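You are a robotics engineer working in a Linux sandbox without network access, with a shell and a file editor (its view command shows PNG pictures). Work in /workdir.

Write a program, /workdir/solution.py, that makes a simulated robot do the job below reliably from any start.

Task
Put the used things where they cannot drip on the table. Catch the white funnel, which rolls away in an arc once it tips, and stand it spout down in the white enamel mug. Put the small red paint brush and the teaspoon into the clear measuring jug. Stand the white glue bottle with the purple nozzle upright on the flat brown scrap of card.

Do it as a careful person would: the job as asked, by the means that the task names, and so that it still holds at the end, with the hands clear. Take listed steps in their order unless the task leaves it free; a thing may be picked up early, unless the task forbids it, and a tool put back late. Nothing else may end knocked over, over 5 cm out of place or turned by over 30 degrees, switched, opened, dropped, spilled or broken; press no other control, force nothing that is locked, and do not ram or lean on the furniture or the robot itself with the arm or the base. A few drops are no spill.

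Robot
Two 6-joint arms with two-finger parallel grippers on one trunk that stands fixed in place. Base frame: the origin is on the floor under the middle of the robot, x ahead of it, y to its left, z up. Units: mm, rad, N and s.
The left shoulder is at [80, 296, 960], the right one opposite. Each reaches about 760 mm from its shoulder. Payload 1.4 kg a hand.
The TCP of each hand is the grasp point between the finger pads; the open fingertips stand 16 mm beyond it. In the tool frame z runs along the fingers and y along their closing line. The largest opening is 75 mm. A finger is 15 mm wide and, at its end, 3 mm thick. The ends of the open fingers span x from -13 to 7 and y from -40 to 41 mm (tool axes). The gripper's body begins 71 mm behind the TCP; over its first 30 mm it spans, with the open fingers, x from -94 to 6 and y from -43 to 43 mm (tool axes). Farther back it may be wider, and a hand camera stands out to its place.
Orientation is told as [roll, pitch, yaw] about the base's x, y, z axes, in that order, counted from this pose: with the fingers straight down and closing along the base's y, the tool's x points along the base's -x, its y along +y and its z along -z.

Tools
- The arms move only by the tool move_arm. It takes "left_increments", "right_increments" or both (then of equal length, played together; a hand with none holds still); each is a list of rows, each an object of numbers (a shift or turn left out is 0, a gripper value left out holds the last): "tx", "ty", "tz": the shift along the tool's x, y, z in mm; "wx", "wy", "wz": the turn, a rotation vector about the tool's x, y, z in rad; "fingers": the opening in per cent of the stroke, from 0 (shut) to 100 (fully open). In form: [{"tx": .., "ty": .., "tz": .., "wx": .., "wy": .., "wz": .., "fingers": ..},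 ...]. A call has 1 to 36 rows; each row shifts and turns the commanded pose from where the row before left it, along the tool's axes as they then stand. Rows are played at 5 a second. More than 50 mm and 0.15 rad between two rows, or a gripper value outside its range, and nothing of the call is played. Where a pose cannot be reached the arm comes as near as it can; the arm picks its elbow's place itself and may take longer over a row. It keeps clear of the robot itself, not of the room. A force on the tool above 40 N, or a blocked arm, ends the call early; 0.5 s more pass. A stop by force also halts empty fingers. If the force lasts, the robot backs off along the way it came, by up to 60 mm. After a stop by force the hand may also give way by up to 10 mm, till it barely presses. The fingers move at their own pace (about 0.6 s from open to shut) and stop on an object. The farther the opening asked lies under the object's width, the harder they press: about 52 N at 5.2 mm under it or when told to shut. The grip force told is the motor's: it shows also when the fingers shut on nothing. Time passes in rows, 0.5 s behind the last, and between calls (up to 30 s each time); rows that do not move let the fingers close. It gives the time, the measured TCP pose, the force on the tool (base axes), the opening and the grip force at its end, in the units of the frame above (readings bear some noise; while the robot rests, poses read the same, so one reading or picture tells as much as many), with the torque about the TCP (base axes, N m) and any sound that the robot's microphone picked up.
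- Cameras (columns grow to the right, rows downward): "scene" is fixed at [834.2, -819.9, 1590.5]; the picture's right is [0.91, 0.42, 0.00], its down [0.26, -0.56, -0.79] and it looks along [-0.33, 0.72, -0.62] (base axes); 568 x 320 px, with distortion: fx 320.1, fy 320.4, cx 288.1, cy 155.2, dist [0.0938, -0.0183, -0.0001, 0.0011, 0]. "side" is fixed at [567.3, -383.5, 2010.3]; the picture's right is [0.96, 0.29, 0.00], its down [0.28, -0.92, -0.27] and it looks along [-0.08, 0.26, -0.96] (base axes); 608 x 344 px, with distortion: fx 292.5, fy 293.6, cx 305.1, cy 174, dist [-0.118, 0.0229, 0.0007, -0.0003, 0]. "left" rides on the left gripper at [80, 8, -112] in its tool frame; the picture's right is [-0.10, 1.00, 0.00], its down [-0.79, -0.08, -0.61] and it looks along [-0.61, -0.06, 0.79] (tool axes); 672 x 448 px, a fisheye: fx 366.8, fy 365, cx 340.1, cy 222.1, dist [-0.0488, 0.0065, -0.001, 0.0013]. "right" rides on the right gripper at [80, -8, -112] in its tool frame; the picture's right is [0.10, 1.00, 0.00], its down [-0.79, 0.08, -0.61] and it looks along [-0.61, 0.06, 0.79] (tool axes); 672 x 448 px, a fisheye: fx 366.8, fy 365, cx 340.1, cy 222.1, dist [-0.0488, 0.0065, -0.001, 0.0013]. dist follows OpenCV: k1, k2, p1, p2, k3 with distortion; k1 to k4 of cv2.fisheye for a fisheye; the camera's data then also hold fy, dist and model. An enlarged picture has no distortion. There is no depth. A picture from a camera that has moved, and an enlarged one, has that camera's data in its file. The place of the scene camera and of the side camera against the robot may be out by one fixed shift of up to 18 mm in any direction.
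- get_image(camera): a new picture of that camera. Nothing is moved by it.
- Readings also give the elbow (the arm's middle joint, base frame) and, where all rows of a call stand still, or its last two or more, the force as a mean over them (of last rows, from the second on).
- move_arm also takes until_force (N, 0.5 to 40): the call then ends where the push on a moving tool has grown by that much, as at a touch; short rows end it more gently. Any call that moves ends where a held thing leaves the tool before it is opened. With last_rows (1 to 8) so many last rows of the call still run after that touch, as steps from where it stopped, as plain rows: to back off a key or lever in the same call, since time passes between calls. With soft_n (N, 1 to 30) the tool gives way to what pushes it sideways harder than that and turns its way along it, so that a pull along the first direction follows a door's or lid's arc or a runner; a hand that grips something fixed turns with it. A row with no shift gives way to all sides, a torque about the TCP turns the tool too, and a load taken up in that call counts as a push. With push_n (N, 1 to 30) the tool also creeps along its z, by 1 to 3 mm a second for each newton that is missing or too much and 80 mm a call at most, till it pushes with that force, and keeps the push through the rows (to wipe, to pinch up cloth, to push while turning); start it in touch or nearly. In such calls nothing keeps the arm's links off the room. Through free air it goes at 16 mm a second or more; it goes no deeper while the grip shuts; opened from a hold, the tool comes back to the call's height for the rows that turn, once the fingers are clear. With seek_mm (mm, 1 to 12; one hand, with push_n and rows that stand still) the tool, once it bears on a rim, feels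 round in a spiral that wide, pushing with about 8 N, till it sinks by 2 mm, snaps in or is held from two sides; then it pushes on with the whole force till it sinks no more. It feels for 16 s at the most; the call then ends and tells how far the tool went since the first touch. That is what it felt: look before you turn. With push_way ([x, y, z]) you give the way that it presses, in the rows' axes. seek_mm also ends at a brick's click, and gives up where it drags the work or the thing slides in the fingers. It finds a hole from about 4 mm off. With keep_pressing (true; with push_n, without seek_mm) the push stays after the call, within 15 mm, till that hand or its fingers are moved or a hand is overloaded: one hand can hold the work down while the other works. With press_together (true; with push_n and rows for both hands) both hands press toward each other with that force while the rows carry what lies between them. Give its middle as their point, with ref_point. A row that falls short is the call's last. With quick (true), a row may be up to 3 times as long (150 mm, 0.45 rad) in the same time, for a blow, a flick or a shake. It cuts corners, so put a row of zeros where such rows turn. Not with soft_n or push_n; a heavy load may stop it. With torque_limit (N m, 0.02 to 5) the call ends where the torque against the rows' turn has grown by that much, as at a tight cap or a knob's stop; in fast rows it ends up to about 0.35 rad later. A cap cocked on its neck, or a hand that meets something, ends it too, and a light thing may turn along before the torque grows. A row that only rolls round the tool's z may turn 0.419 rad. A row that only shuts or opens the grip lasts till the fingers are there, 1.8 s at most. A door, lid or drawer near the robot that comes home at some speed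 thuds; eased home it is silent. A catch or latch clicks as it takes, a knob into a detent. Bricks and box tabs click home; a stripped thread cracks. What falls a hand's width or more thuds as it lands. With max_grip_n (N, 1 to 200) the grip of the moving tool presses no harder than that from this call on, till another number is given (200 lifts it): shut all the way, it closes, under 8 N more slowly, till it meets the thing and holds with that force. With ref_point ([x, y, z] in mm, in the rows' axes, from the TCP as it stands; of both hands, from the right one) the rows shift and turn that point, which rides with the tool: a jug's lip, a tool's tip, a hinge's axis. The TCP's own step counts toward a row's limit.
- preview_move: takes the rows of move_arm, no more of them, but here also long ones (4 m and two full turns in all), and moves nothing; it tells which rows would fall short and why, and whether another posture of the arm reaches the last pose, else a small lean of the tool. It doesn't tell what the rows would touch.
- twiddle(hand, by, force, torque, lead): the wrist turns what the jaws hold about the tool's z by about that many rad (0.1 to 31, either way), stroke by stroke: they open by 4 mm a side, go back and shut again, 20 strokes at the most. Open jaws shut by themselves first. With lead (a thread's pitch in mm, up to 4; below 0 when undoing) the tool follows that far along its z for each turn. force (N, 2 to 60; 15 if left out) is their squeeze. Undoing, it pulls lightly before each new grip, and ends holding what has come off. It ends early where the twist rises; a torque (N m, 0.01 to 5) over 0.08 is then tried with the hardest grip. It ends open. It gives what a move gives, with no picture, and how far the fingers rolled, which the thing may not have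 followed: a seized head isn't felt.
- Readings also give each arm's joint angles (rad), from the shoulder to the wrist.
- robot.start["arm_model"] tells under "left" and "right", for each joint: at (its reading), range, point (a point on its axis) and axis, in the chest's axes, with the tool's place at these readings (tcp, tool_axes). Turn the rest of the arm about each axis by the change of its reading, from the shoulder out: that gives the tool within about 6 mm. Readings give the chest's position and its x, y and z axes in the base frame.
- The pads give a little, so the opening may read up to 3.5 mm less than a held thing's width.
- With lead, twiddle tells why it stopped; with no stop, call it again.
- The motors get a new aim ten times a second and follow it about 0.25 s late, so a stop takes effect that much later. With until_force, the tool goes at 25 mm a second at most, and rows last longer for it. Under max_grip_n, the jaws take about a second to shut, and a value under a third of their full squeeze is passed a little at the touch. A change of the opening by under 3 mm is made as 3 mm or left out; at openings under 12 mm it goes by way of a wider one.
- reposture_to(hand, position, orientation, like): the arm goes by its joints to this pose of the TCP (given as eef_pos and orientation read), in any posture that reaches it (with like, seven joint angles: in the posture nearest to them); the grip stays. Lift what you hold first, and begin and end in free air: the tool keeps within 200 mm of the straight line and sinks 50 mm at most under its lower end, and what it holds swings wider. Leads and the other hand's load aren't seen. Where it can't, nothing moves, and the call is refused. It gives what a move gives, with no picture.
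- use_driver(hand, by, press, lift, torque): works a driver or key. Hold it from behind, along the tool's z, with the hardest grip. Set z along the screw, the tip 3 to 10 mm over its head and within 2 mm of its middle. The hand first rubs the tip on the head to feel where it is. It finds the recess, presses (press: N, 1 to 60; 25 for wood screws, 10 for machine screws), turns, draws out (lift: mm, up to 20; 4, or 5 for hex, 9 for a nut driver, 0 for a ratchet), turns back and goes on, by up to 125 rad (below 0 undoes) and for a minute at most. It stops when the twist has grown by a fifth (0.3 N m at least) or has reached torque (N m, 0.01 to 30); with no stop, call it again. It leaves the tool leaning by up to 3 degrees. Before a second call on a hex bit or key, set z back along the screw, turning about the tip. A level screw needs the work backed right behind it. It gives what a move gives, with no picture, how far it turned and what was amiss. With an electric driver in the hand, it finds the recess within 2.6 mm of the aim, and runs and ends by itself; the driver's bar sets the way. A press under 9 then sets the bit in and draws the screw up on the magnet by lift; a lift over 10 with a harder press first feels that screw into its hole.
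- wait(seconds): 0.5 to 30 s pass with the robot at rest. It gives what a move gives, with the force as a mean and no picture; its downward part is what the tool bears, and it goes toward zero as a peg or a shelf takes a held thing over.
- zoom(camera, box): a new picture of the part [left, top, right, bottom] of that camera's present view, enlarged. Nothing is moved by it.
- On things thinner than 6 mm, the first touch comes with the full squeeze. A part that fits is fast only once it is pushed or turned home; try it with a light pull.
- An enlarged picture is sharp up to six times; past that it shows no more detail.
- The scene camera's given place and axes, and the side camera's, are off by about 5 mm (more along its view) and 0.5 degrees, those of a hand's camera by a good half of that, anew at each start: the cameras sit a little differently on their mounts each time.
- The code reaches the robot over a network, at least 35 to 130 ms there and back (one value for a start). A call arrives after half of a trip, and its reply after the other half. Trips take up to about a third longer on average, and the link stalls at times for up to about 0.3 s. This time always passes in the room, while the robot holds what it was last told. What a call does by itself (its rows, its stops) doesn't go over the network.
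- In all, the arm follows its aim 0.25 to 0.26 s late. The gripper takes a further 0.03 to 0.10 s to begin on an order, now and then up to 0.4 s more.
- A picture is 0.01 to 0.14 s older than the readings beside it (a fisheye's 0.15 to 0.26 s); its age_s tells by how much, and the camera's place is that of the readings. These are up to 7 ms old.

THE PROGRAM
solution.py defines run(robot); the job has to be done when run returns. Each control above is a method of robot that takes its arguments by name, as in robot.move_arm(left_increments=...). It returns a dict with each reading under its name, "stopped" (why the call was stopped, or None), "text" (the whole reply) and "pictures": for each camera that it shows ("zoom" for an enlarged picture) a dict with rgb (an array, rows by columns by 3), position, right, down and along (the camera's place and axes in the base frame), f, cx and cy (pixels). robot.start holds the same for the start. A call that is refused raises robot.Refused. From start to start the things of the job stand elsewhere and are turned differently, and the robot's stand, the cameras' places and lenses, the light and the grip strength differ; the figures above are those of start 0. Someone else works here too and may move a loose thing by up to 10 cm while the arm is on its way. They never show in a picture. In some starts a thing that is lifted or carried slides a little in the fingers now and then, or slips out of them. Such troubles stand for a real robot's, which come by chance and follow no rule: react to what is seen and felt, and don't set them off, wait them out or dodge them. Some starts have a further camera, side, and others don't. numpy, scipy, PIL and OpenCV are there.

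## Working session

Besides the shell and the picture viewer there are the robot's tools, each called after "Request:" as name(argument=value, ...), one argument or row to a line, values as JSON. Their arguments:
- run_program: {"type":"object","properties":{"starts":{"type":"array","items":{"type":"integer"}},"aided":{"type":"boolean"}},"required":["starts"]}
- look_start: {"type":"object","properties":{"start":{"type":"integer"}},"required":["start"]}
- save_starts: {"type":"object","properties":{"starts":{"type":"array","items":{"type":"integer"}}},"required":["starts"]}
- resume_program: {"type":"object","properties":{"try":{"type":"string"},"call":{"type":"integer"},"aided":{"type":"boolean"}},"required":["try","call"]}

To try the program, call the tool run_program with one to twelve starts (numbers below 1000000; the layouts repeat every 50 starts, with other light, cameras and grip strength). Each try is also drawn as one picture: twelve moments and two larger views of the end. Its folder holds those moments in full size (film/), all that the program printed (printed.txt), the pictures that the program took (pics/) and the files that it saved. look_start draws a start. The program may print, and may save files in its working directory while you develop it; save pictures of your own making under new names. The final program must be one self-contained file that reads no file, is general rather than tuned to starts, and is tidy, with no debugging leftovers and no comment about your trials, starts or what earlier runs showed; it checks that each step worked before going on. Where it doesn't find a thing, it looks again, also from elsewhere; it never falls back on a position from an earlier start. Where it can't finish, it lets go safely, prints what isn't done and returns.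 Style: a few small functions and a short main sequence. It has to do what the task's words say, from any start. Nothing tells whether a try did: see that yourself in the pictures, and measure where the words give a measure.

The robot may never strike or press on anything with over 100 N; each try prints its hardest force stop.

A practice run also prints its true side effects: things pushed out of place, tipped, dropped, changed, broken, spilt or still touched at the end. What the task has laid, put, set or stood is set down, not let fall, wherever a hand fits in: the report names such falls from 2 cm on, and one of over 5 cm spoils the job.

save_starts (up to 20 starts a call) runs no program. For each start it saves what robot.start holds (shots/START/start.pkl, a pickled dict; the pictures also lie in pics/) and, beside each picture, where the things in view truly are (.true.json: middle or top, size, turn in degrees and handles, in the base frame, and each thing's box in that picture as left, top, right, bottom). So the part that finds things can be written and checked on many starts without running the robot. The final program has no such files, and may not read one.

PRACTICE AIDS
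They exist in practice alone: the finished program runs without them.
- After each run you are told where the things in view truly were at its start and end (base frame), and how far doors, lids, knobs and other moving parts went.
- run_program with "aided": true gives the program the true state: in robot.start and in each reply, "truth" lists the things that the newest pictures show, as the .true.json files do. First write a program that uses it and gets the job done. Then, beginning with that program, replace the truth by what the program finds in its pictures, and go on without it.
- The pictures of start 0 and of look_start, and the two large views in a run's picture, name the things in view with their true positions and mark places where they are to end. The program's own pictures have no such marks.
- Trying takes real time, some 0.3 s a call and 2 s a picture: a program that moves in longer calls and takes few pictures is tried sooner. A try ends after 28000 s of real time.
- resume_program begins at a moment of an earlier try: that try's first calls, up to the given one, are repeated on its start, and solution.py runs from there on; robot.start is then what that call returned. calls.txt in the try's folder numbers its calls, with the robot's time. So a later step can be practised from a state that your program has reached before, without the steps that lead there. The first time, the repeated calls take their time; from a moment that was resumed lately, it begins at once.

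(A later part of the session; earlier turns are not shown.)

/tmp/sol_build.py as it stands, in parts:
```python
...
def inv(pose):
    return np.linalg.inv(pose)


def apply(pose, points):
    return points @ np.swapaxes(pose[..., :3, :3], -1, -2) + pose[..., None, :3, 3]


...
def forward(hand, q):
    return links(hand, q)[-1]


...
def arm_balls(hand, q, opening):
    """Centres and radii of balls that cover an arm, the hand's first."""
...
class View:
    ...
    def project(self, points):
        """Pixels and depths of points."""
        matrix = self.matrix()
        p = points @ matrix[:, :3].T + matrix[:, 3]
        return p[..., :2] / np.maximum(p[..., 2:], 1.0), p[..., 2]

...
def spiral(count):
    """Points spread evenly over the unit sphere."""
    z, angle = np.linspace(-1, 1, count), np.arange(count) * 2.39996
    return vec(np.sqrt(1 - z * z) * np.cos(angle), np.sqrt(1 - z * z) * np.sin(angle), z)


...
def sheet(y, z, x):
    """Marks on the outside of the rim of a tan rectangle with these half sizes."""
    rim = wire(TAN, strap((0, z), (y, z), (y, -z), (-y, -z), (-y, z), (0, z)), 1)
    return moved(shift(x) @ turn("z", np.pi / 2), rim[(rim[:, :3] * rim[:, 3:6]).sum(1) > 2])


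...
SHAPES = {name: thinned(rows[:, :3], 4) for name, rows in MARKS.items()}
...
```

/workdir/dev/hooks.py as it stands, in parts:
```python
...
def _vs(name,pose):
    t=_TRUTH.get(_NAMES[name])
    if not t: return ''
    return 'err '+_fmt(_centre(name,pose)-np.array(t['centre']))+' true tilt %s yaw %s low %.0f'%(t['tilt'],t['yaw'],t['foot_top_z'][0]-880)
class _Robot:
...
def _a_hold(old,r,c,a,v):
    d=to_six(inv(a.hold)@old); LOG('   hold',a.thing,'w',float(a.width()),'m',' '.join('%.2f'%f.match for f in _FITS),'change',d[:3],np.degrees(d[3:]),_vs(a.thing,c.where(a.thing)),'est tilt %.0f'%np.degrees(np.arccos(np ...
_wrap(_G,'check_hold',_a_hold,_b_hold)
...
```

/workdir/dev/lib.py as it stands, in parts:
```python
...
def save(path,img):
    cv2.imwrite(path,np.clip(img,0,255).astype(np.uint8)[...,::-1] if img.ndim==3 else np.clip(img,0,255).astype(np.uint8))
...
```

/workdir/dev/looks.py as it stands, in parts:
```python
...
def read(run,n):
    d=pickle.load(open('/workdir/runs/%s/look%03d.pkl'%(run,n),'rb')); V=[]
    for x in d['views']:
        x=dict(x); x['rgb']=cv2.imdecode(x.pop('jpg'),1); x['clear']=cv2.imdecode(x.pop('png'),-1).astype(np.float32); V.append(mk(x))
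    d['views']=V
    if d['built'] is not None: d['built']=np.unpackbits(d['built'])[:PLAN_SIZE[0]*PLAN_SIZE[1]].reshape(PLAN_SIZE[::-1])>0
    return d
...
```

```bash
cd /workdir; ls runs/022_start128/film; awk '$2>=528 && $2<=560' runs/022_start128/calls.txt | head -5; sed -n '1,3p' runs/022_start128/calls.txt; grep -n " 53[0-9]\.\| 54[0-9]\.\| 55[0-9]\." runs/022_start128/calls.txt | cut -c1-260 | head -30; cat dev/looks.py; cat dev/lib.py
```

```text
00_0s.png
01_27s.png
02_57s.png
03_74s.png
04_130s.png
05_165s.png
06_214s.png
07_266s.png
08_333s.png
09_397s.png
10_495s.png
11_588s.png
460 528.6 s wait
461 528.7 s get_image
462 530.0 s wait
463 530.1 s get_image
464 530.4 s zoom
1 2.0 s move_arm
2 4.9 s move_arm
3 6.1 s move_arm
462:462 530.0 s wait
463:463 530.1 s get_image
464:464 530.4 s zoom
465:465 530.6 s zoom
466:466 537.1 s move_arm
467:467 539.9 s move_arm
468:468 541.2 s move_arm
469:469 542.1 s move_arm
470:470 546.2 s move_arm
471:471 547.1 s move_arm
472:472 551.2 s move_arm
473:473 552.1 s move_arm
474:474 555.4 s move_arm
475:475 556.7 s move_arm
476:476 557.8 s wait
477:477 558.0 s get_image
478:478 559.2 s wait
479:479 559.3 s get_image
480:480 559.6 s zoom
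481:481 559.8 s zoom
482:482 559.9 s zoom
from lib import *
def read(run,n):
    d=pickle.load(open('/workdir/runs/%s/look%03d.pkl'%(run,n),'rb')); V=[]
    for x in d['views']:
        x=dict(x); x['rgb']=cv2.imdecode(x.pop('jpg'),1); x['clear']=cv2.imdecode(x.pop('png'),-1).astype(np.float32); V.append(mk(x))
    d['views']=V
    if d['built'] is not None: d['built']=np.unpackbits(d['built'])[:PLAN_SIZE[0]*PLAN_SIZE[1]].reshape(PLAN_SIZE[::-1])>0
    return d
if __name__=='__main__':
    out=[]
    for n in map(int,sys.argv[2].split(',')):
        d=read(sys.argv[1],n); cams=sys.argv[3].split(',') if len(sys.argv)>3 else None
        for v in d['views']:
            if cams and v.camera not in cams: continue
            im=np.ascontiguousarray(v.rgb)
            if len(sys.argv)>4:
                for name in sys.argv[4].split(','):
                    a=[a for a in d['arms'].values() if a['thing']==name]; P=a[0]['pose']@inv(a[0]['hold']) if a else d['things'][name]
                    for q in v.project(outline(name,P,v,MARKS[name])[:,:3])[0]: cv2.circle(im,tuple(map(int,np.round(q))),1,(0,255,0),-1)
            im=cv2.resize(im,(600,345),interpolation=cv2.INTER_AREA); cv2.putText(im,'%d %s'%(n,v.camera),(5,18),0,0.6,(255,255,0),2); out.append(im)
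    save('/tmp/a.png',sheet(out[:12],3))
import pickle, json, glob, time, sys, types, os
def build(extra=()):
    src=''.join(open(f).read() for f in sorted(glob.glob('/workdir/src/*.py')))
    m=types.ModuleType('sol'); m.__file__='/tmp/sol_build.py'; open('/tmp/sol_build.py','w').write(src)
    exec(compile(src,'/tmp/sol_build.py','exec'),m.__dict__); sys.modules['sol']=m
    return m
S=build()
globals().update({k:v for k,v in S.__dict__.items() if not k.startswith('__')})
STARTS=[0,2,4,9,11,12,24,25,30,33,38,44]
def mk(d):
    v=object.__new__(S.View); v.__dict__.update(d); v.cues={}
    if 'open' in d: v.clear=v.__dict__.pop('open')*np.float32(3000)
    return v
def load(s,drop_side=False,run=None):
    p=sorted(glob.glob(f'/workdir/runs/{run or "*"}_start{s}/log.pkl'))[-1]
    L=pickle.load(open(p,'rb'))
    r=types.SimpleNamespace(start=L['start'])
    if drop_side: r.start['pictures'].pop('side',None)
    cell=S.Cell(r)
    f=[mk(d) for d in L['fixed'] if d['camera'] in cell.fixed]; v=[mk(d) for d in L['views']]
    return cell,f,v
def truth(s):
    out={}
    for p in glob.glob(f'/workdir/shots/{s%50}/pics/*.true.json'):
        for t in json.load(open(p))['things']: out[t['name']]=t
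    return out
OFF={'funnel':10,'enamel mug':16,'measuring jug':14.5}
NAMES={'funnel':'funnel','mug':'enamel mug','jug':'measuring jug','bottle':'glue bottle','brush':'paint brush','spoon':'teaspoon','card':'scrap card'}
def true_pose(s,name):
    t=truth(s)[NAMES[name]]; y=np.radians(t['yaw']); o=OFF.get(t['name'],0)
    return S.on_table(t['centre'][0]-o*np.cos(y),t['centre'][1]-o*np.sin(y),y)
def save(path,img):
    cv2.imwrite(path,np.clip(img,0,255).astype(np.uint8)[...,::-1] if img.ndim==3 else np.clip(img,0,255).astype(np.uint8))
def sheet(imgs,cols,w=None):
    if w: imgs=[cv2.resize(i,(w,int(i.shape[0]*w/i.shape[1])),interpolation=cv2.INTER_AREA) for i in imgs]
    imgs=[np.dstack([i]*3) if i.ndim==2 else i for i in imgs]
    H=max(i.shape[0] for i in imgs); W=max(i.shape[1] for i in imgs); rows=(len(imgs)+cols-1)//cols
    out=np.zeros((rows*H,cols*W,3),np.uint8)
    for k,i in enumerate(imgs): out[k//cols*H:k//cols*H+i.shape[0],k%cols*W:k%cols*W+i.shape[1]]=np.clip(i,0,255)
    return out
np.set_printoptions(precision=2,suppress=True,linewidth=200)
def cached(s): return [mk(d) for d in pickle.load(open(f'/tmp/cache/{s}.pkl','rb'))]

def draw(view,name,pose,col=(0,255,0),scale=1,crop=None):
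    """crop round the thing with the outline marks"""
    p,d=view.project(apply(pose,SHAPES[name])); lo,hi=p.min(0),p.max(0); c=(lo+hi)/2; r=max((hi-lo).max()*0.62,20)
    k=(crop or 300)/(2*r); M=np.array([[k,0,-k*(c[0]-r)],[0,k,-k*(c[1]-r)]])
    im=cv2.warpAffine((view.rgb*(0.6+0.4*(view.clear>2900)[...,None])).astype(np.uint8),M,(crop or 300,)*2,flags=cv2.INTER_CUBIC)
    own=outline(name,pose,view,MARKS[name])
    for q in view.project(own[:,:3])[0]: cv2.circle(im,tuple(map(int,np.round(M@[*q,1]))),1,col,-1)
    return im,len(own)
```

```bash
cd /workdir/dev; python looks.py 022_start128 37,38,39 left,side,scene bottle; cp /tmp/a.png /tmp/b.png; python looks.py 022_start118 22,25,28 right,side,scene spoon
```

```text
(no output)
```

View /tmp/b.png

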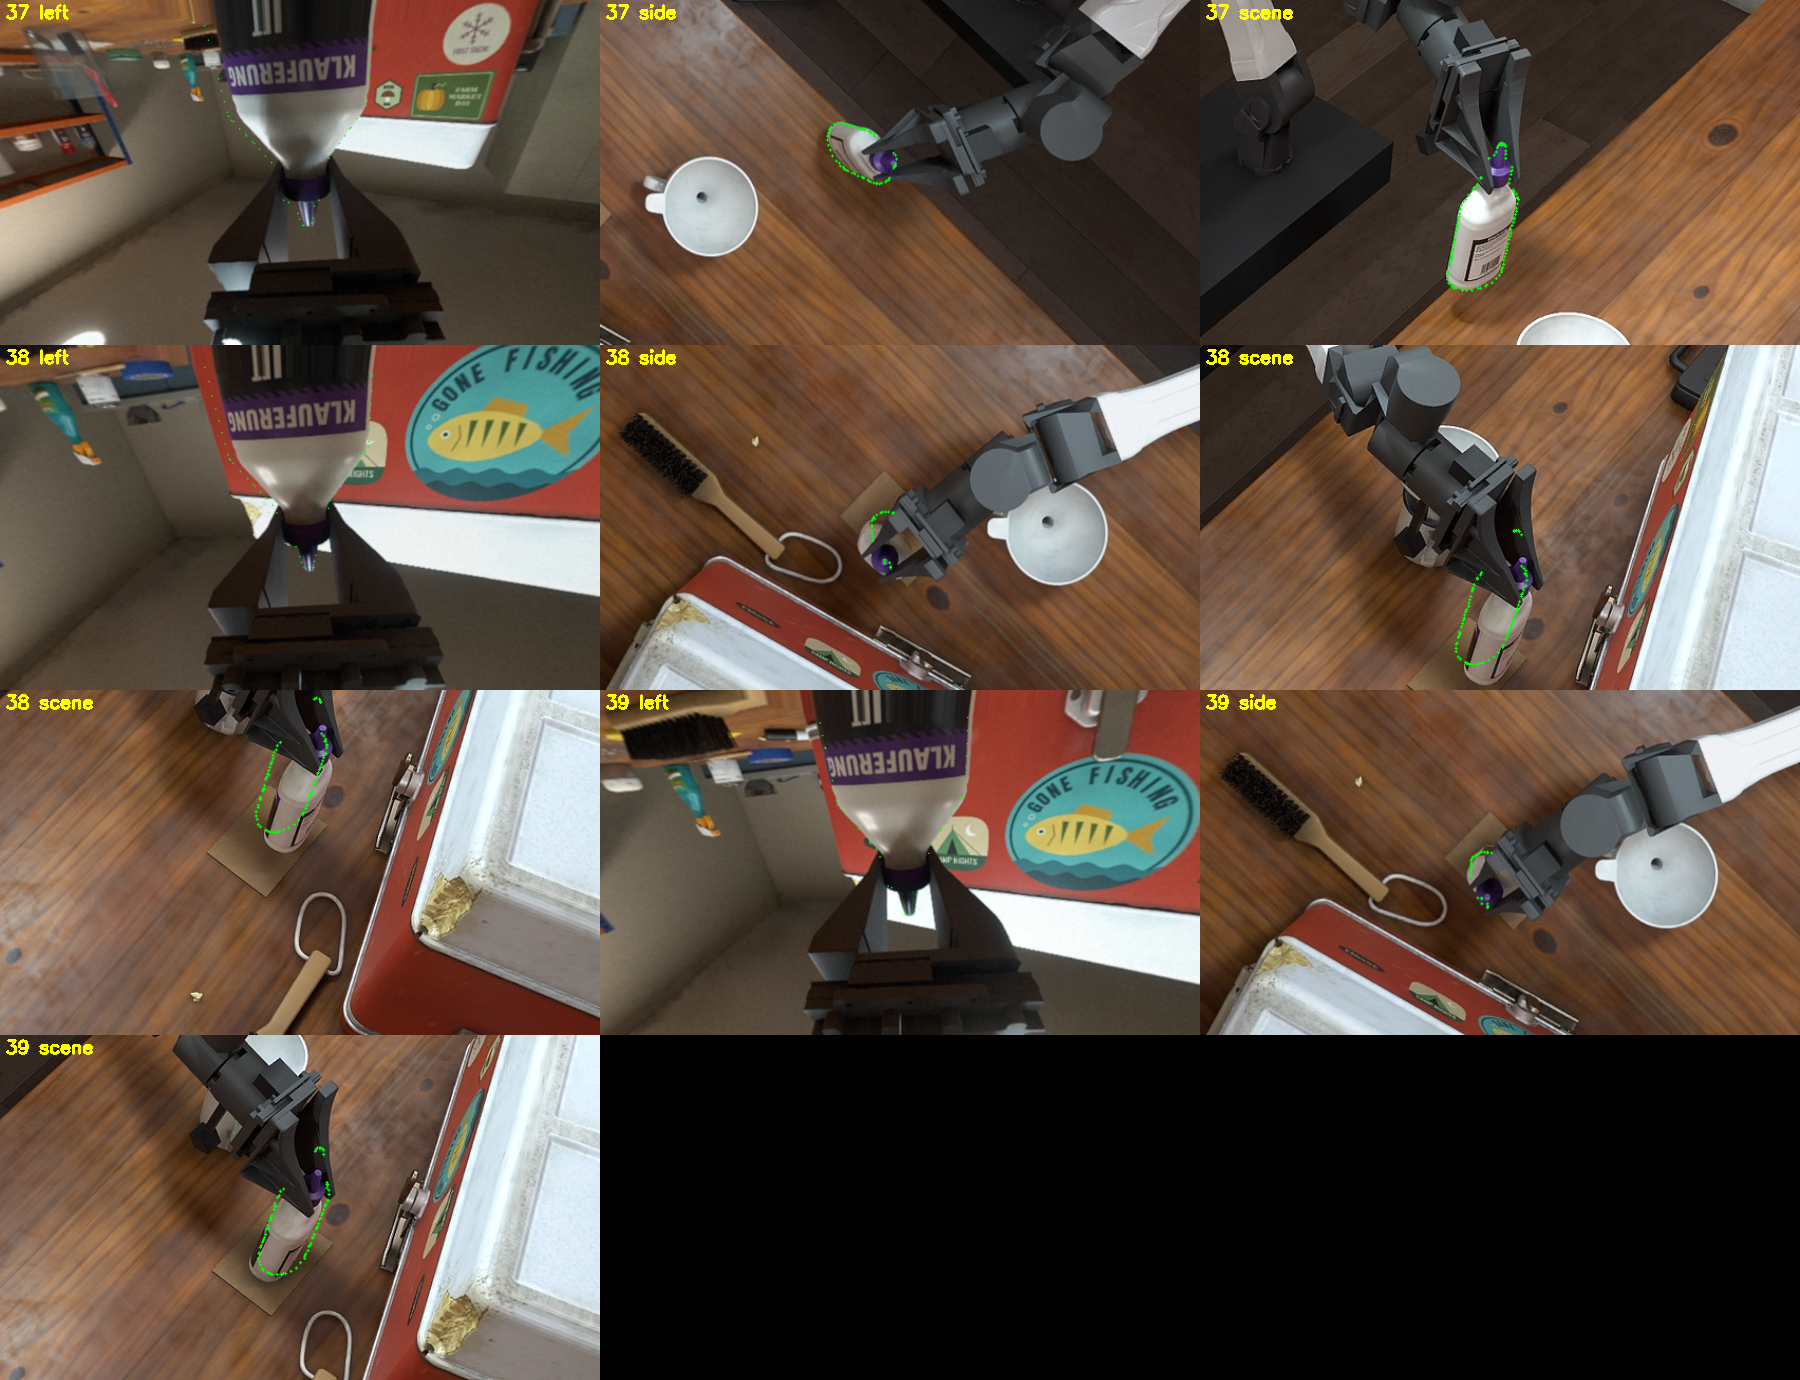

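View /tmp/a.png

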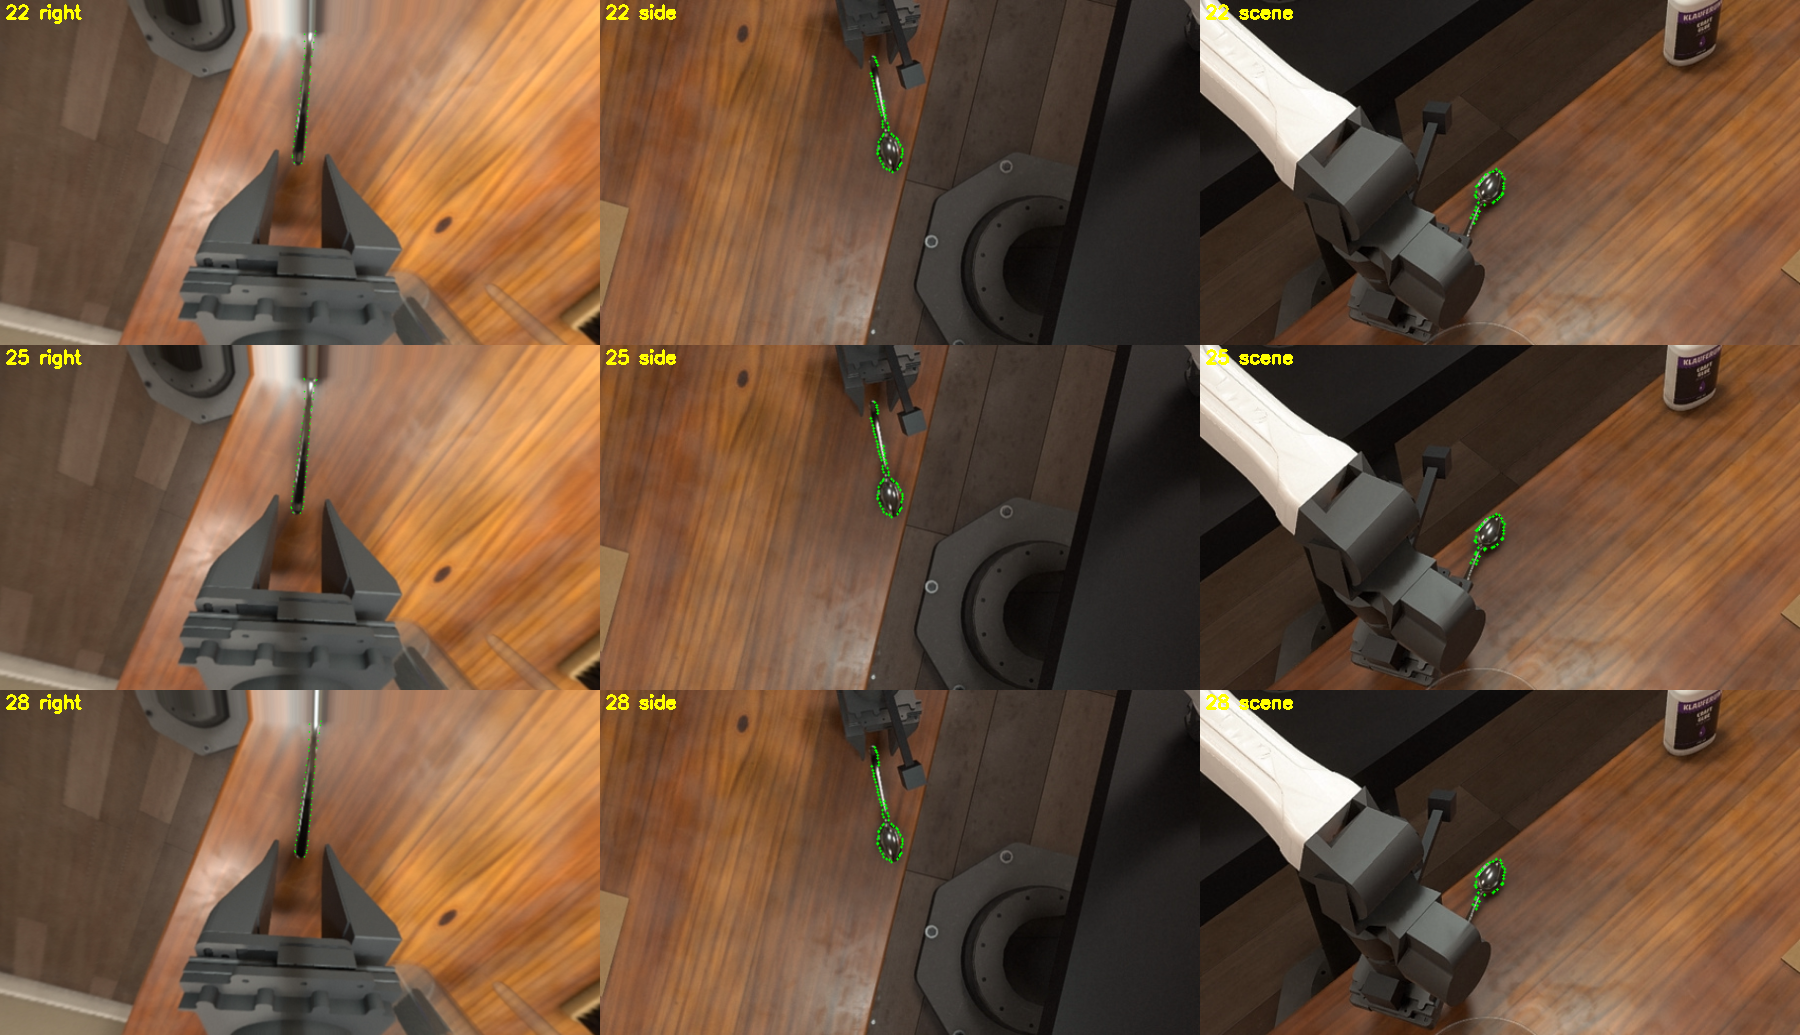

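```bash
cd /workdir/dev; cat > t_balls.py <<'E'
from looks import *
out=[]
for spec in sys.argv[1:]:
    run,n,hand=spec.split(':'); d=read(run,int(n)); a=d['arms'][hand]
    c,r=arm_balls(hand,a['joints'],a['width']); T=a['pose']@inv(forward(hand,a['joints'])); c=apply(T,c)
    for name in ('jug','mug','funnel','brush'):
        if name in d['things']:
            g=cKDTree(apply(d['things'][name],SHAPES[name])).query(c)[0]-r; k=g.argmin(); print(spec,name,'gap %.1f'%g[k],'ball',k-len(c),c[k],r[k])
    seen=set()
    for v in d['views']:
        if v.camera not in('side','scene') or v.camera in seen: continue
        seen.add(v.camera); im=np.ascontiguousarray(v.rgb); im=(255*(im/255)**0.7).astype(np.uint8); k=900/im.shape[1]; im=cv2.resize(im,None,fx=k,fy=k,interpolation=cv2.INTER_CUBIC)
        m=np.zeros(im.shape[:2],np.uint8)
        for cc,rr in zip(c,r): cv2.fillConvexPoly(m,cv2.convexHull((v.project(cc+rr*spiral(200))[0]*k).astype(np.int32)),1)
        cv2.drawContours(im,cv2.findContours(m,cv2.RETR_LIST,cv2.CHAIN_APPROX_NONE)[0],-1,(0,255,0),1); out.append(im)
save('/tmp/a.png',sheet(out,2))
E
python t_balls.py 022_start118:22:right 022_start128:38:left 022_start128:37:left
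```

```text
022_start118:22:right jug gap 20.0 ball -10 [ 542.7  -228.54 1068.85] 38.0
022_start118:22:right mug gap 488.6 ball -13 [ 437.04 -110.28 1061.37] 23.0
022_start118:22:right funnel gap 468.5 ball -13 [ 437.04 -110.28 1061.37] 23.0
022_start118:22:right brush gap 104.6 ball -10 [ 542.7  -228.54 1068.85] 38.0
022_start128:38:left jug gap 399.0 ball -36 [ 650.69   34.11 1100.27] 19.0
022_start128:38:left mug gap 53.6 ball -13 [ 600.16   64.56 1004.86] 23.0
022_start128:38:left funnel gap 14.8 ball -13 [ 600.16   64.56 1004.86] 23.0
022_start128:38:left brush gap 447.2 ball -36 [ 650.69   34.11 1100.27] 19.0
022_start128:37:left jug gap 653.7 ball -78 [ 419.52  243.61 1066.23] 4.0
022_start128:37:left mug gap 176.5 ball -78 [ 419.52  243.61 1066.23] 4.0
022_start128:37:left funnel gap 136.2 ball -78 [ 419.52  243.61 1066.23] 4.0
022_start128:37:left brush gap 710.1 ball -78 [ 419.52  243.61 1066.23] 4.0
```

View /tmp/a.png

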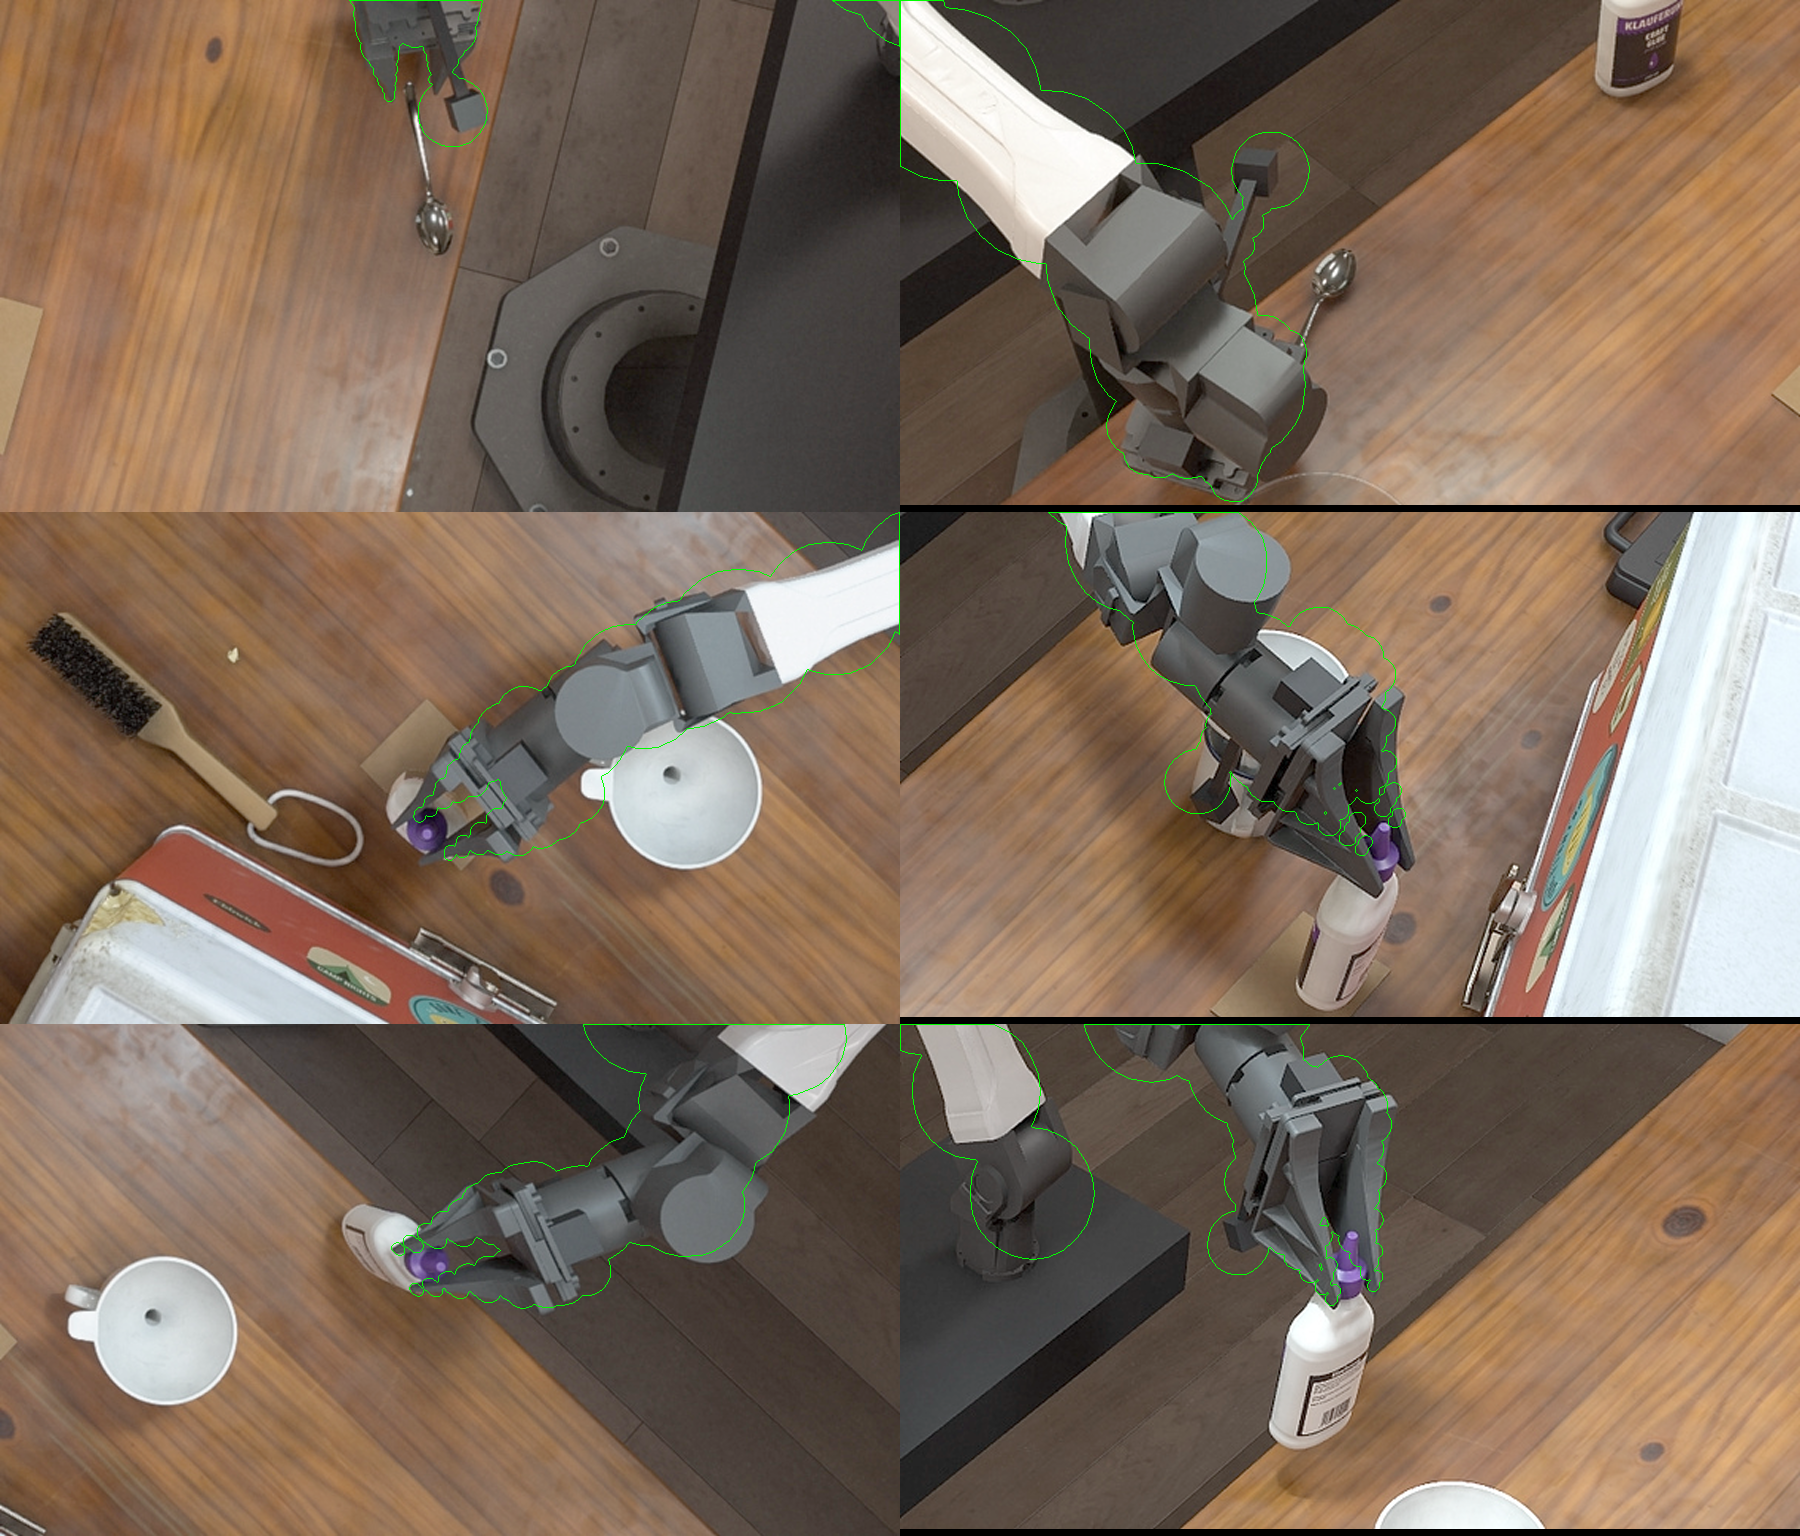

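```bash
cd /workdir; for f in runs/01[6-9]*/log.txt runs/02*/log.txt; do awk -v f=$f '/ plan bottle/{p=$5" "$6" "$10" "$11" "$12} /look .*check_way/{l=$5;d="charted"} /displ/{d=$0; sub(/.*displ/,"",d); gsub(/[a-z]+/,"",d)} /hold bottle/{ if(l){h=$0; sub(/.* m /,"",h); split(h,a," "); sub(/.*change/,"",h); split(f,b,"/"); print b[2],substr(l,1,5),p,"|",d,"| m",a[1],h}; l=""}' $f; done | grep " carry " | sed 's/true tilt//; s/yaw [-0-9.]*//; s/est tilt/e/' | cut -c1-200
```

```text
017_start10 carry right by_cap z [0.7 0.7 | charted | m 0.53  [0.3 -0.6 -0.3] [0.1 0.1 -0.1] err [-4.2 3.6 1.1]  2  low 44 e 2
017_start10 carry left by_body z [0.7 -0.7 | charted | m 0.57  [-3.0 -0.1 2.8] [-0.2 -0.3 -0.3] err [-1.8 3.1 5.0]  0  low 58 e 1
017_start20 carry left by_cap z [0.9 0.5 | charted | m 0.47  [-0.7 -3.2 -1.3] [0.1 -0.2 0.4] err [-6.1 3.2 3.0]  1  low 45 e 1
017_start20 carry left by_body z [0.7 0.6 | charted | m 0.57  [4.5 1.0 2.2] [-0.0 0.6 -0.2] err [-2.9 2.2 2.8]  1  low 55 e 0
017_start20 carry left by_body z [0.9 0.1 | charted | m 0.50  [-2.3 -1.8 1.5] [-0.0 -0.2 0.1] err [-0.9 1.1 2.9]  2  low 55 e 1
017_start20 carry left by_cap z [0.6 -0.8 | charted | m 0.45  [-1.2 -0.5 2.1] [-0.0 -1.0 -0.4] err [-2.3 7.3 8.4]  0  low 62 e 2
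017_start23 carry right by_cap z [0.7 0.7 | charted | m 0.56  [0.7 -0.3 0.1] [0.1 -0.1 -0.5] err [-7.4 -1.8 0.7]  2  low 45 e 1
017_start23 carry left by_cap z [0.8 -0.5 | charted | m 0.40  [0.2 -0.1 -2.7] [0.0 0.8 0.4] err [-6.1 -5.1 10.3]  3  low 54 e 1
017_start23 carry left by_cap z [1.0 -0.0 | charted | m 0.45  [3.6 0.1 -1.6] [-0.0 -1.5 0.1] err [-7.0 -1.9 3.9]  4  low 53 e 2
017_start23 carry left by_cap z [1.0 -0.2 | charted | m 0.51  [0.2 -0.2 -0.2] [0.1 -0.0 -0.2] err [-7.8 -2.2 1.7]  1  low 60 e 0
017_start29 carry right by_cap z [0.7 0.7 | charted | m 0.33  [3.7 1.0 -1.3] [-0.1 1.1 0.2] err [-14.1 -6.6 1.4]  1  low 46 e 0
017_start29 carry right by_cap z [1.0 -0.3 | charted | m 0.35  [-0.6 0.0 2.4] [-0.3 -0.3 0.2] err [-14.7 -6.7 1.0]  0  low 61 e 0
018_start1 carry left by_cap z [1.0 0.2 |     0.50 0.00 [0.5 1.4 1.6] | m 0.42  [0.8 2.3 0.2] [0.1 0.0 -0.7] err [9.7 -9.3 2.3]  1  low 44 e 1
018_start1 carry left by_cap z [1.0 0.3 |     0.44 0.23 [-10.0 -3.3 -0.1] | m 0.46  [0.5 0.5 1.5] [-0.0 0.9 0.3] err [4.5 -6.2 0.2]  3  low 55 e 1
018_start10 carry right by_cap z [0.2 1.0 |     0.60 0.37 [-0.4 -1.0 -0.6] | m 0.53  [0.0 -1.1 0.3] [0.1 0.5 -0.4] err [-5.5 2.5 1.1]  1  low 45 e 2
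018_start10 carry left by_body z [0.6 -0.7 |     0.56 0.49 [-2.7 4.4 -3.1] | m 0.50  [-0.6 -0.5 0.2] [-0.2 -0.0 -0.1] err [-3.2 7.3 1.8]  2  low 53 e 2
018_start15 carry right by_cap z [-0.0 1.0 |     0.53 0.54 [-4.3 1.9 -2.3] | m 0.41  [0.4 0.8 -0.3] [-0.1 0.2 0.5] err [-2.3 -3.0 0.4]  2  low 34 e 2
018_start15 carry right by_body z [-0.2 0.9 |     0.51 0.52 [-3.3 5.4 -0.0] | m 0.42  [0.1 0.4 -0.4] [-0.0 -0.0 -0.0] err [-0.3 -1.6 2.2]  5  low 58 e 4
018_start24 carry right by_cap z [0.3 1.0 |     0.57 0.54 [-1.9 1.1 -2.1] | m 0.46  [0.5 0.5 0.4] [-0.1 -0.2 0.3] err [-9.0 -3.3 0.7]  1  low 45 e 1
018_start24 carry right by_body z [-0.2 0.9 |     0.62 0.51 [3.1 -0.3 -1.6] | m 0.56  [-0.6 1.1 0.2] [-0.0 -0.2 0.3] err [-9.4 -5.5 2.0]  3  low 58 e 3
018_start29 carry left by_cap z [0.8 0.6 |     0.53 0.31 [0.4 0.5 -0.2] | m 0.52  [0.4 0.7 0.2] [-0.0 0.7 0.1] err [3.3 -6.6 -1.1]  1  low 49 e 2
018_start29 carry left by_body z [0.6 0.7 |     0.37 0.28 [0.0 0.0 0.0] | m 0.44  [0.6 1.4 -6.7] [-0.1 1.3 0.2] err [11.5 -11.8 12.6]  1  low 53 e 1
018_start3 carry right by_cap z [1.0 0.3 |     0.60 0.54 [-0.8 1.7 -1.3] | m 0.59  [0.0 -0.0 -0.0] [0.0 -0.0 0.0] err [-6.4 1.2 0.4]  1  low 45 e 1
018_start3 carry left by_body z [0.9 -0.1 |     0.60 0.52 [4.8 -3.3 -0.9] | m 0.57  [-0.7 -0.3 0.2] [-0.0 0.3 0.1] err [-3.9 2.9 1.2]  0  low 63 e 0
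018_start42 carry right by_cap z [0.4 0.9 |     0.48 0.43 [-1.1 -2.8 -1.6] | m 0.38  [2.0 -2.0 0.2] [-0.3 1.1 0.2] err [4.3 4.7 -2.6]  1  low 47 e 2
018_start42 carry left by_body z [0.6 -0.7 |     0.53 0.43 [3.9 2.1 -0.4] | m 0.48  [0.0 -1.0 -0.1] [-0.1 -0.0 -0.4] err [8.1 7.4 0.5]  2  low 57 e 2
018_start8 carry right by_cap z [0.5 0.9 |     0.53 0.00 [0.8 0.0 0.3] | m 0.50  [1.2 -0.1 0.2] [0.1 -0.2 -0.0] err [4.2 5.0 -0.3]  1  low 47 e 1
018_start8 carry left by_cap z [0.8 0.5 |     0.44 0.45 [4.7 1.6 -0.7] | m 0.47  [0.5 0.2 -0.7] [0.0 0.9 0.3] err [7.8 9.3 2.0]  1  low 56 e 1
019_start1 carry right by_cap z [0.6 0.5 |   0.53 0.41 [6.4 3.6 -1.2] | m 0.58  [-2.8 1.2 4.4] [-0.3 -0.5 -0.1] err [6.3 -6.0 0.8]  89  low 39 e 88
019_start1 carry left by_cap z [0.6 0.4 | charted | m 0.64  [-3.8 -2.2 5.1] [-0.7 -2.3 -0.7] err [7.6 -4.9 -1.0]  3  low 47 e 3
019_start1 carry left by_body z [0.9 0.3 |     0.38 0.40 [-8.7 -3.4 -3.0] | m 0.49  [0.9 0.9 -1.3] [0.1 0.8 0.2] err [6.4 -7.2 0.9]  2  low 57 e 3
019_start13 carry right by_cap z [0.5 0.8 |     0.58 0.48 [-1.1 0.8 -1.5] | m 0.48  [0.5 0.5 0.4] [0.1 0.2 0.3] err [-5.5 0.5 -1.4]  1  low 46 e 1
019_start13 carry left by_body z [0.9 -0.2 |     0.56 0.29 [-3.8 -2.0 -9.7] | m 0.56  [0.5 -0.4 0.2] [-0.3 -1.4 -0.5] err [-5.8 -0.1 -2.0]  2  low 59 e 3
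019_start17 carry right by_cap z [0.5 0.8 |     0.56 0.00 [-0.3 -0.1 -0.1] | m 0.52  [-0.1 0.6 0.4] [0.3 -0.1 -0.3] err [-7.1 4.4 2.3]  1  low 45 e 1
019_start17 carry left by_cap z [1.0 0.2 |     0.42 0.23 [-2.2 1.2 -9.5] | m 0.40  [0.9 0.4 0.2] [0.1 -0.1 -0.0] err [0.5 14.3 1.0]  0  low 64 e 1
019_start17 carry left by_cap z [1.0 0.2 |     0.43 0.22 [-4.9 3.2 -7.1] | m 0.43  [-0.1 -0.0 -0.2] [0.1 0.0 0.1] err [0.2 12.9 3.8]  1  low 52 e 0
019_start17 carry left by_cap z [1.0 -0.0 |     0.45 0.22 [-5.6 5.2 -8.7] | m 0.47  [0.7 0.3 -0.4] [0.2 -0.4 0.0] err [-1.8 14.3 1.5]  3  low 39 e 2
019_start17 carry left by_cap z [0.9 0.2 |     0.39 0.20 [-0.8 2.1 -9.2] | m 0.41  [-0.2 -0.3 -0.3] [0.1 0.3 0.2] err [-0.2 14.1 2.1]  2  low 54 e 0
019_start17 carry left by_cap z [1.0 0.2 |     0.40 0.26 [2.9 -0.6 -6.0] | m 0.49  [0.1 0.1 0.7] [0.0 0.5 -0.0] err [-0.8 14.6 1.8]  3  low 49 e 1
019_start17 carry left by_cap z [0.9 0.2 |     0.64 0.34 [3.2 -2.9 -3.9] | m 0.59  [0.0 -0.0 -0.0] [-0.0 -0.0 -0.0] err [-12.9 6.5 -1.2]  3  low 41 e 1
019_start22 carry right by_cap z [1.0 0.1 |     0.62 0.54 [-0.5 -0.8 -0.0] | m 0.57  [-0.1 -0.2 0.2] [-0.1 0.5 -0.4] err [4.3 -4.3 0.1]  2  low 44 e 2
019_start22 carry left by_body z [0.8 -0.5 |     0.51 0.54 [-1.8 -1.1 -3.9] | m 0.50  [-1.0 -0.5 -0.3] [-0.1 0.0 0.0] err [2.5 -10.2 2.4]  2  low 55 e 2
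019_start26 carry left by_cap z [0.9 0.3 |     0.48 0.21 [-15.9 -2.5 1.4] | m 0.49  [-0.4 -0.2 0.9] [-0.1 0.4 -0.0] err [-6.4 -2.6 0.0]  3  low 66 e 0
019_start27 carry right by_cap z [1.0 -0.0 |     0.63 0.51 [0.4 2.5 -1.3] | m 0.60  [0.5 1.8 -0.7] [0.2 0.1 0.3] err [-4.6 -4.1 0.9]  1  low 45 e 1
019_start27 carry right by_body z [0.9 -0.0 |     0.51 0.37 [-2.6 -4.0 -2.5] | m 0.49  [-0.1 0.7 -0.2] [0.0 -0.6 -0.0] err [-4.8 -6.2 0.6]  1  low 61 e 1
019_start41 carry left by_cap z [1.0 0.3 |     0.58 0.42 [0.7 0.3 0.1] | m 0.50  [0.7 0.8 0.3] [0.1 0.3 -0.1] err [-5.5 7.6 0.6]  1  low 45 e 1
019_start41 carry left by_cap z [0.9 0.3 |     0.51 0.49 [-3.3 -2.9 -6.6] | m 0.57  [0.7 1.0 0.8] [0.0 0.5 -0.4] err [-4.6 11.1 -1.4]  3  low 50 e 1
019_start45 carry right by_cap z [0.4 0.9 |     0.55 0.40 [-1.2 -1.3 -0.4] | m 0.59  [0.0 -0.4 -0.0] [0.0 -0.1 0.1] err [5.6 -1.0 -0.4]  1  low 47 e 1
019_start45 carry left by_cap z [0.3 -0.9 |     0.48 0.00 [0.4 5.5 2.6] | m 0.52  [-0.5 0.0 1.0] [0.1 0.4 -0.1] err [2.9 -1.8 -0.1]  1  low 70 e 0
020_start17 carry right by_cap z [0.5 0.8 |     0.56 0.34 [-0.4 0.9 -1.3] | m 0.52  [1.5 0.9 0.6] [0.3 0.3 -0.3] err [-8.5 6.8 -0.3]  1  low 45 e 1
020_start17 carry left by_cap z [0.8 0.6 |     0.41 0.42 [11.5 3.6 -1.1] | m 0.39  [0.7 0.2 1.2] [-0.0 -1.6 -0.1] err [1.4 17.3 2.3]  0  low 61 e 2
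020_start26 carry left by_cap z [1.0 0.2 |     0.54 0.11 [-9.3 -0.8 -2.3] | m 0.50  [3.1 1.1 1.8] [-0.2 0.5 -0.1] err [-1.9 -1.2 -3.3]  1  low 59 e 1
020_start31 carry right by_cap z [0.6 0.8 |     0.60 0.39 [-0.1 -1.9 -0.4] | m 0.54  [0.4 -0.8 1.3] [-0.1 0.6 -0.4] err [-9.0 4.6 -0.4]  2  low 45 e 2
020_start31 carry left by_cap z [0.9 -0.5 |     0.59 0.39 [4.3 5.0 -2.7] | m 0.56  [-0.2 -0.3 0.6] [-0.7 0.3 0.0] err [-7.8 5.9 0.9]  1  low 55 e 1
020_start36 carry right by_cap z [-0.1 1.0 |     0.53 0.29 [0.6 2.6 -3.3] | m 0.53  [1.7 2.0 0.5] [0.1 0.7 0.0] err [2.3 -1.8 -3.3]  2  low 44 e 2
020_start36 carry left by_body z [0.9 -0.3 |     0.49 0.38 [-2.6 -4.0 -4.9] | m 0.49  [0.0 0.1 0.1] [0.0 -0.0 -0.2] err [1.8 -5.8 1.5]  4  low 55 e 4
020_start49 carry right by_cap z [0.6 0.8 |     0.50 0.51 [0.9 2.7 -1.5] | m 0.48  [-1.1 1.0 0.6] [0.2 -0.2 -0.2] err [0.5 -0.1 0.0]  1  low 44 e 1
020_start49 carry left by_body z [0.9 -0.3 |     0.40 0.14 [-10.2 1.4 -8.4] | m 0.42  [0.7 0.5 -1.1] [-0.1 -1.0 0.1] err [-1.8 -3.2 0.2]  5  low 55 e 5
020_start7 carry right by_cap z [0.5 0.9 |     0.62 0.48 [-0.9 -1.6 -0.9] | m 0.49  [0.5 0.4 0.1] [0.0 -0.0 0.3] err [-5.5 6.2 -0.9]  1  low 48 e 0
020_start7 carry left by_body z [0.8 -0.5 |     0.45 0.46 [-0.5 6.7 -4.2] | m 0.53  [-0.3 -1.3 0.3] [-0.1 0.1 -0.4] err [-3.5 7.7 1.4]  3  low 54 e 3
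021_start11 carry right by_cap z [0.9 0.5 |     0.64 0.51 [2.0 -0.3 -0.9] | m 0.56  [2.0 2.0 -0.5] [0.1 0.2 0.4] err [-4.7 -0.6 -1.6]  1  low 50 e 1
021_start11 carry left by_body z [0.5 -0.8 |     0.48 0.00 [-4.5 -10.3 -7.6] | m 0.50  [0.3 0.2 -0.5] [0.2 -1.1 -0.2] err [-7.4 -7.4 3.7]  8  low 47 e 6
021_start12 carry left by_cap z [0.7 0.7 |    0.35 0.00 [0.0 0.0 0.0] | m 0.31  [-0.3 1.2 0.1] [-0.2 -0.1 0.3] err [-1.3 -4.0 0.9]  1  low 46 e 1
021_start12 carry left by_body z [-0.0 0.9 |     0.59 0.00 [-15.2 -3.8 -11.4] | m 0.54  [1.1 0.7 -1.9] [-0.2 -1.8 -0.2] err [-0.0 1.4 1.2]  7  low 47 e 2
021_start2 carry left by_cap z [1.0 0.1 |    0.53 0.43 [2.2 -0.7 0.8] | m 0.51  [-1.2 0.8 0.8] [0.1 -0.6 0.1] err [2.0 0.1 2.6]  2  low 45 e 1
021_start2 carry left by_body z [0.8 -0.4 |    0.39 0.45 [8.1 0.9 -1.5] | m 0.47  [1.3 0.4 -1.4] [-0.0 1.1 0.5] err [4.4 1.8 9.2]  1  low 55 e 1
021_start5 carry left by_cap z [0.6 -0.8 |    0.58 0.35 [-0.2 -0.6 -0.7] | m 0.56  [0.5 1.1 -0.2] [0.1 0.2 -0.5] err [-4.0 -8.6 -0.6]  1  low 48 e 1
021_start5 carry left by_cap z [0.6 -0.7 |     0.44 0.00 [5.1 -5.2 2.3] | m 0.49  [-0.1 0.1 0.1] [0.1 0.1 -0.1] err [-3.0 -7.9 -0.4]  0  low 67 e 1
021_start5 carry left by_cap z [0.8 -0.5 |     0.56 0.00 [7.0 2.7 -1.0] | m 0.59  [5.2 0.6 -0.3] [-0.4 -1.3 0.9] err [-4.7 -4.3 -4.8]  3  low 49 e 1
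021_start5 carry left by_cap z [1.0 0.2 |     0.61 0.35 [2.2 -7.7 4.2] | m 0.59  [-0.4 -0.4 0.5] [0.3 0.3 -0.3] err [-4.4 -9.8 2.2]  3  low 63 e 4
021_start6 carry left by_cap z [0.9 0.4 |     0.61 0.53 [0.6 1.8 -0.7] | m 0.57  [0.6 1.2 -0.3] [0.3 -0.2 -0.5] err [-4.7 1.9 -0.1]  2  low 47 e 1
021_start6 carry left by_body z [0.8 -0.4 |     0.47 0.48 [-1.3 -3.2 -0.6] | m 0.52  [3.1 0.1 0.8] [0.3 0.0 -0.3] err [-3.6 5.8 1.0]  2  low 56 e 2
021_start9 carry left by_cap z [0.8 -0.5 |     0.56 0.43 [0.3 -0.7 -0.3] | m 0.54  [0.4 0.3 0.2] [-0.1 0.0 0.4] err [-2.0 2.0 1.0]  1  low 45 e 1
021_start9 carry left by_body z [0.4 -0.9 |     0.48 0.51 [-4.6 0.6 -2.0] | m 0.52  [1.6 0.6 0.2] [0.2 0.0 0.1] err [-2.4 6.7 1.9]  1  low 54 e 0
022_start104 carry right by_cap z [0.5 0.8 |     0.61 0.52 [0.1 1.3 -1.1] | m 0.50  [0.3 0.0 0.1] [-0.0 -0.2 -0.2] err [2.6 -3.4 -0.8]  1  low 44 e 1
022_start104 carry left by_body z [1.0 0.0 |     0.50 0.50 [-4.2 0.3 -2.6] | m 0.46  [1.1 0.1 -0.8] [0.1 0.4 -0.2] err [0.2 -2.6 2.0]  4  low 55 e 4
022_start116 carry left by_cap z [1.0 0.3 |     0.59 0.48 [0.2 -0.7 -0.2] | m 0.50  [0.6 0.1 0.3] [-0.1 0.1 -0.3] err [5.2 -3.2 0.2]  1  low 47 e 1
022_start116 carry left by_body z [0.6 -0.7 |     0.55 0.32 [-1.5 -2.4 -2.7] | m 0.56  [-0.2 -0.1 -0.7] [0.1 0.3 0.0] err [6.0 -3.4 0.3]  0  low 60 e 0
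022_start118 carry left by_cap z [0.7 -0.7 |     0.52 0.33 [0.6 -0.0 -1.1] | m 0.54  [0.5 1.8 0.1] [0.0 -0.1 -0.8] err [7.6 -1.5 -1.6]  2  low 47 e 2
022_start118 carry left by_cap z [0.8 -0.6 |     0.50 0.44 [1.3 -0.2 -3.2] | m 0.48  [0.3 0.7 0.3] [-0.2 0.4 -0.5] err [6.8 1.8 -0.5]  1  low 62 e 1
022_start119 carry left by_cap z [1.0 0.2 |     0.57 0.28 [0.5 -1.2 0.4] | m 0.50  [0.8 1.7 0.2] [0.0 -0.3 -0.0] err [7.6 -2.9 1.5]  1  low 42 e 1
022_start119 carry left by_cap z [1.0 0.2 |     0.53 0.33 [1.4 -4.5 -0.7] | m 0.54  [0.1 0.0 0.2] [-0.1 0.1 0.0] err [8.6 -2.1 0.7]  1  low 61 e 0
022_start121 carry left by_cap z [0.6 -0.8 |     0.63 0.51 [1.7 0.1 0.4] | m 0.55  [-0.4 0.2 0.3] [0.2 0.1 -0.1] err [9.3 -1.3 2.5]  2  low 43 e 1
022_start121 carry left by_body z [0.7 -0.6 |     0.52 0.51 [-2.0 2.1 -2.8] | m 0.48  [1.3 1.2 0.3] [-0.1 -0.2 -0.0] err [9.9 4.7 0.9]  3  low 56 e 3
022_start128 carry right by_cap z [0.3 1.0 |     0.59 0.43 [-2.6 0.1 0.4] | m 0.53  [1.4 1.0 0.1] [-0.0 0.0 -0.4] err [-2.5 8.5 0.3]  2  low 46 e 1
022_start128 carry left by_cap z [1.0 -0.1 |     0.30 0.00 [0.0 0.0 0.0] | m 0.37  [-3.5 0.7 5.0] [-0.3 -5.1 0.1] err [-3.5 13.1 22.9]  3  low 39 e 9
```

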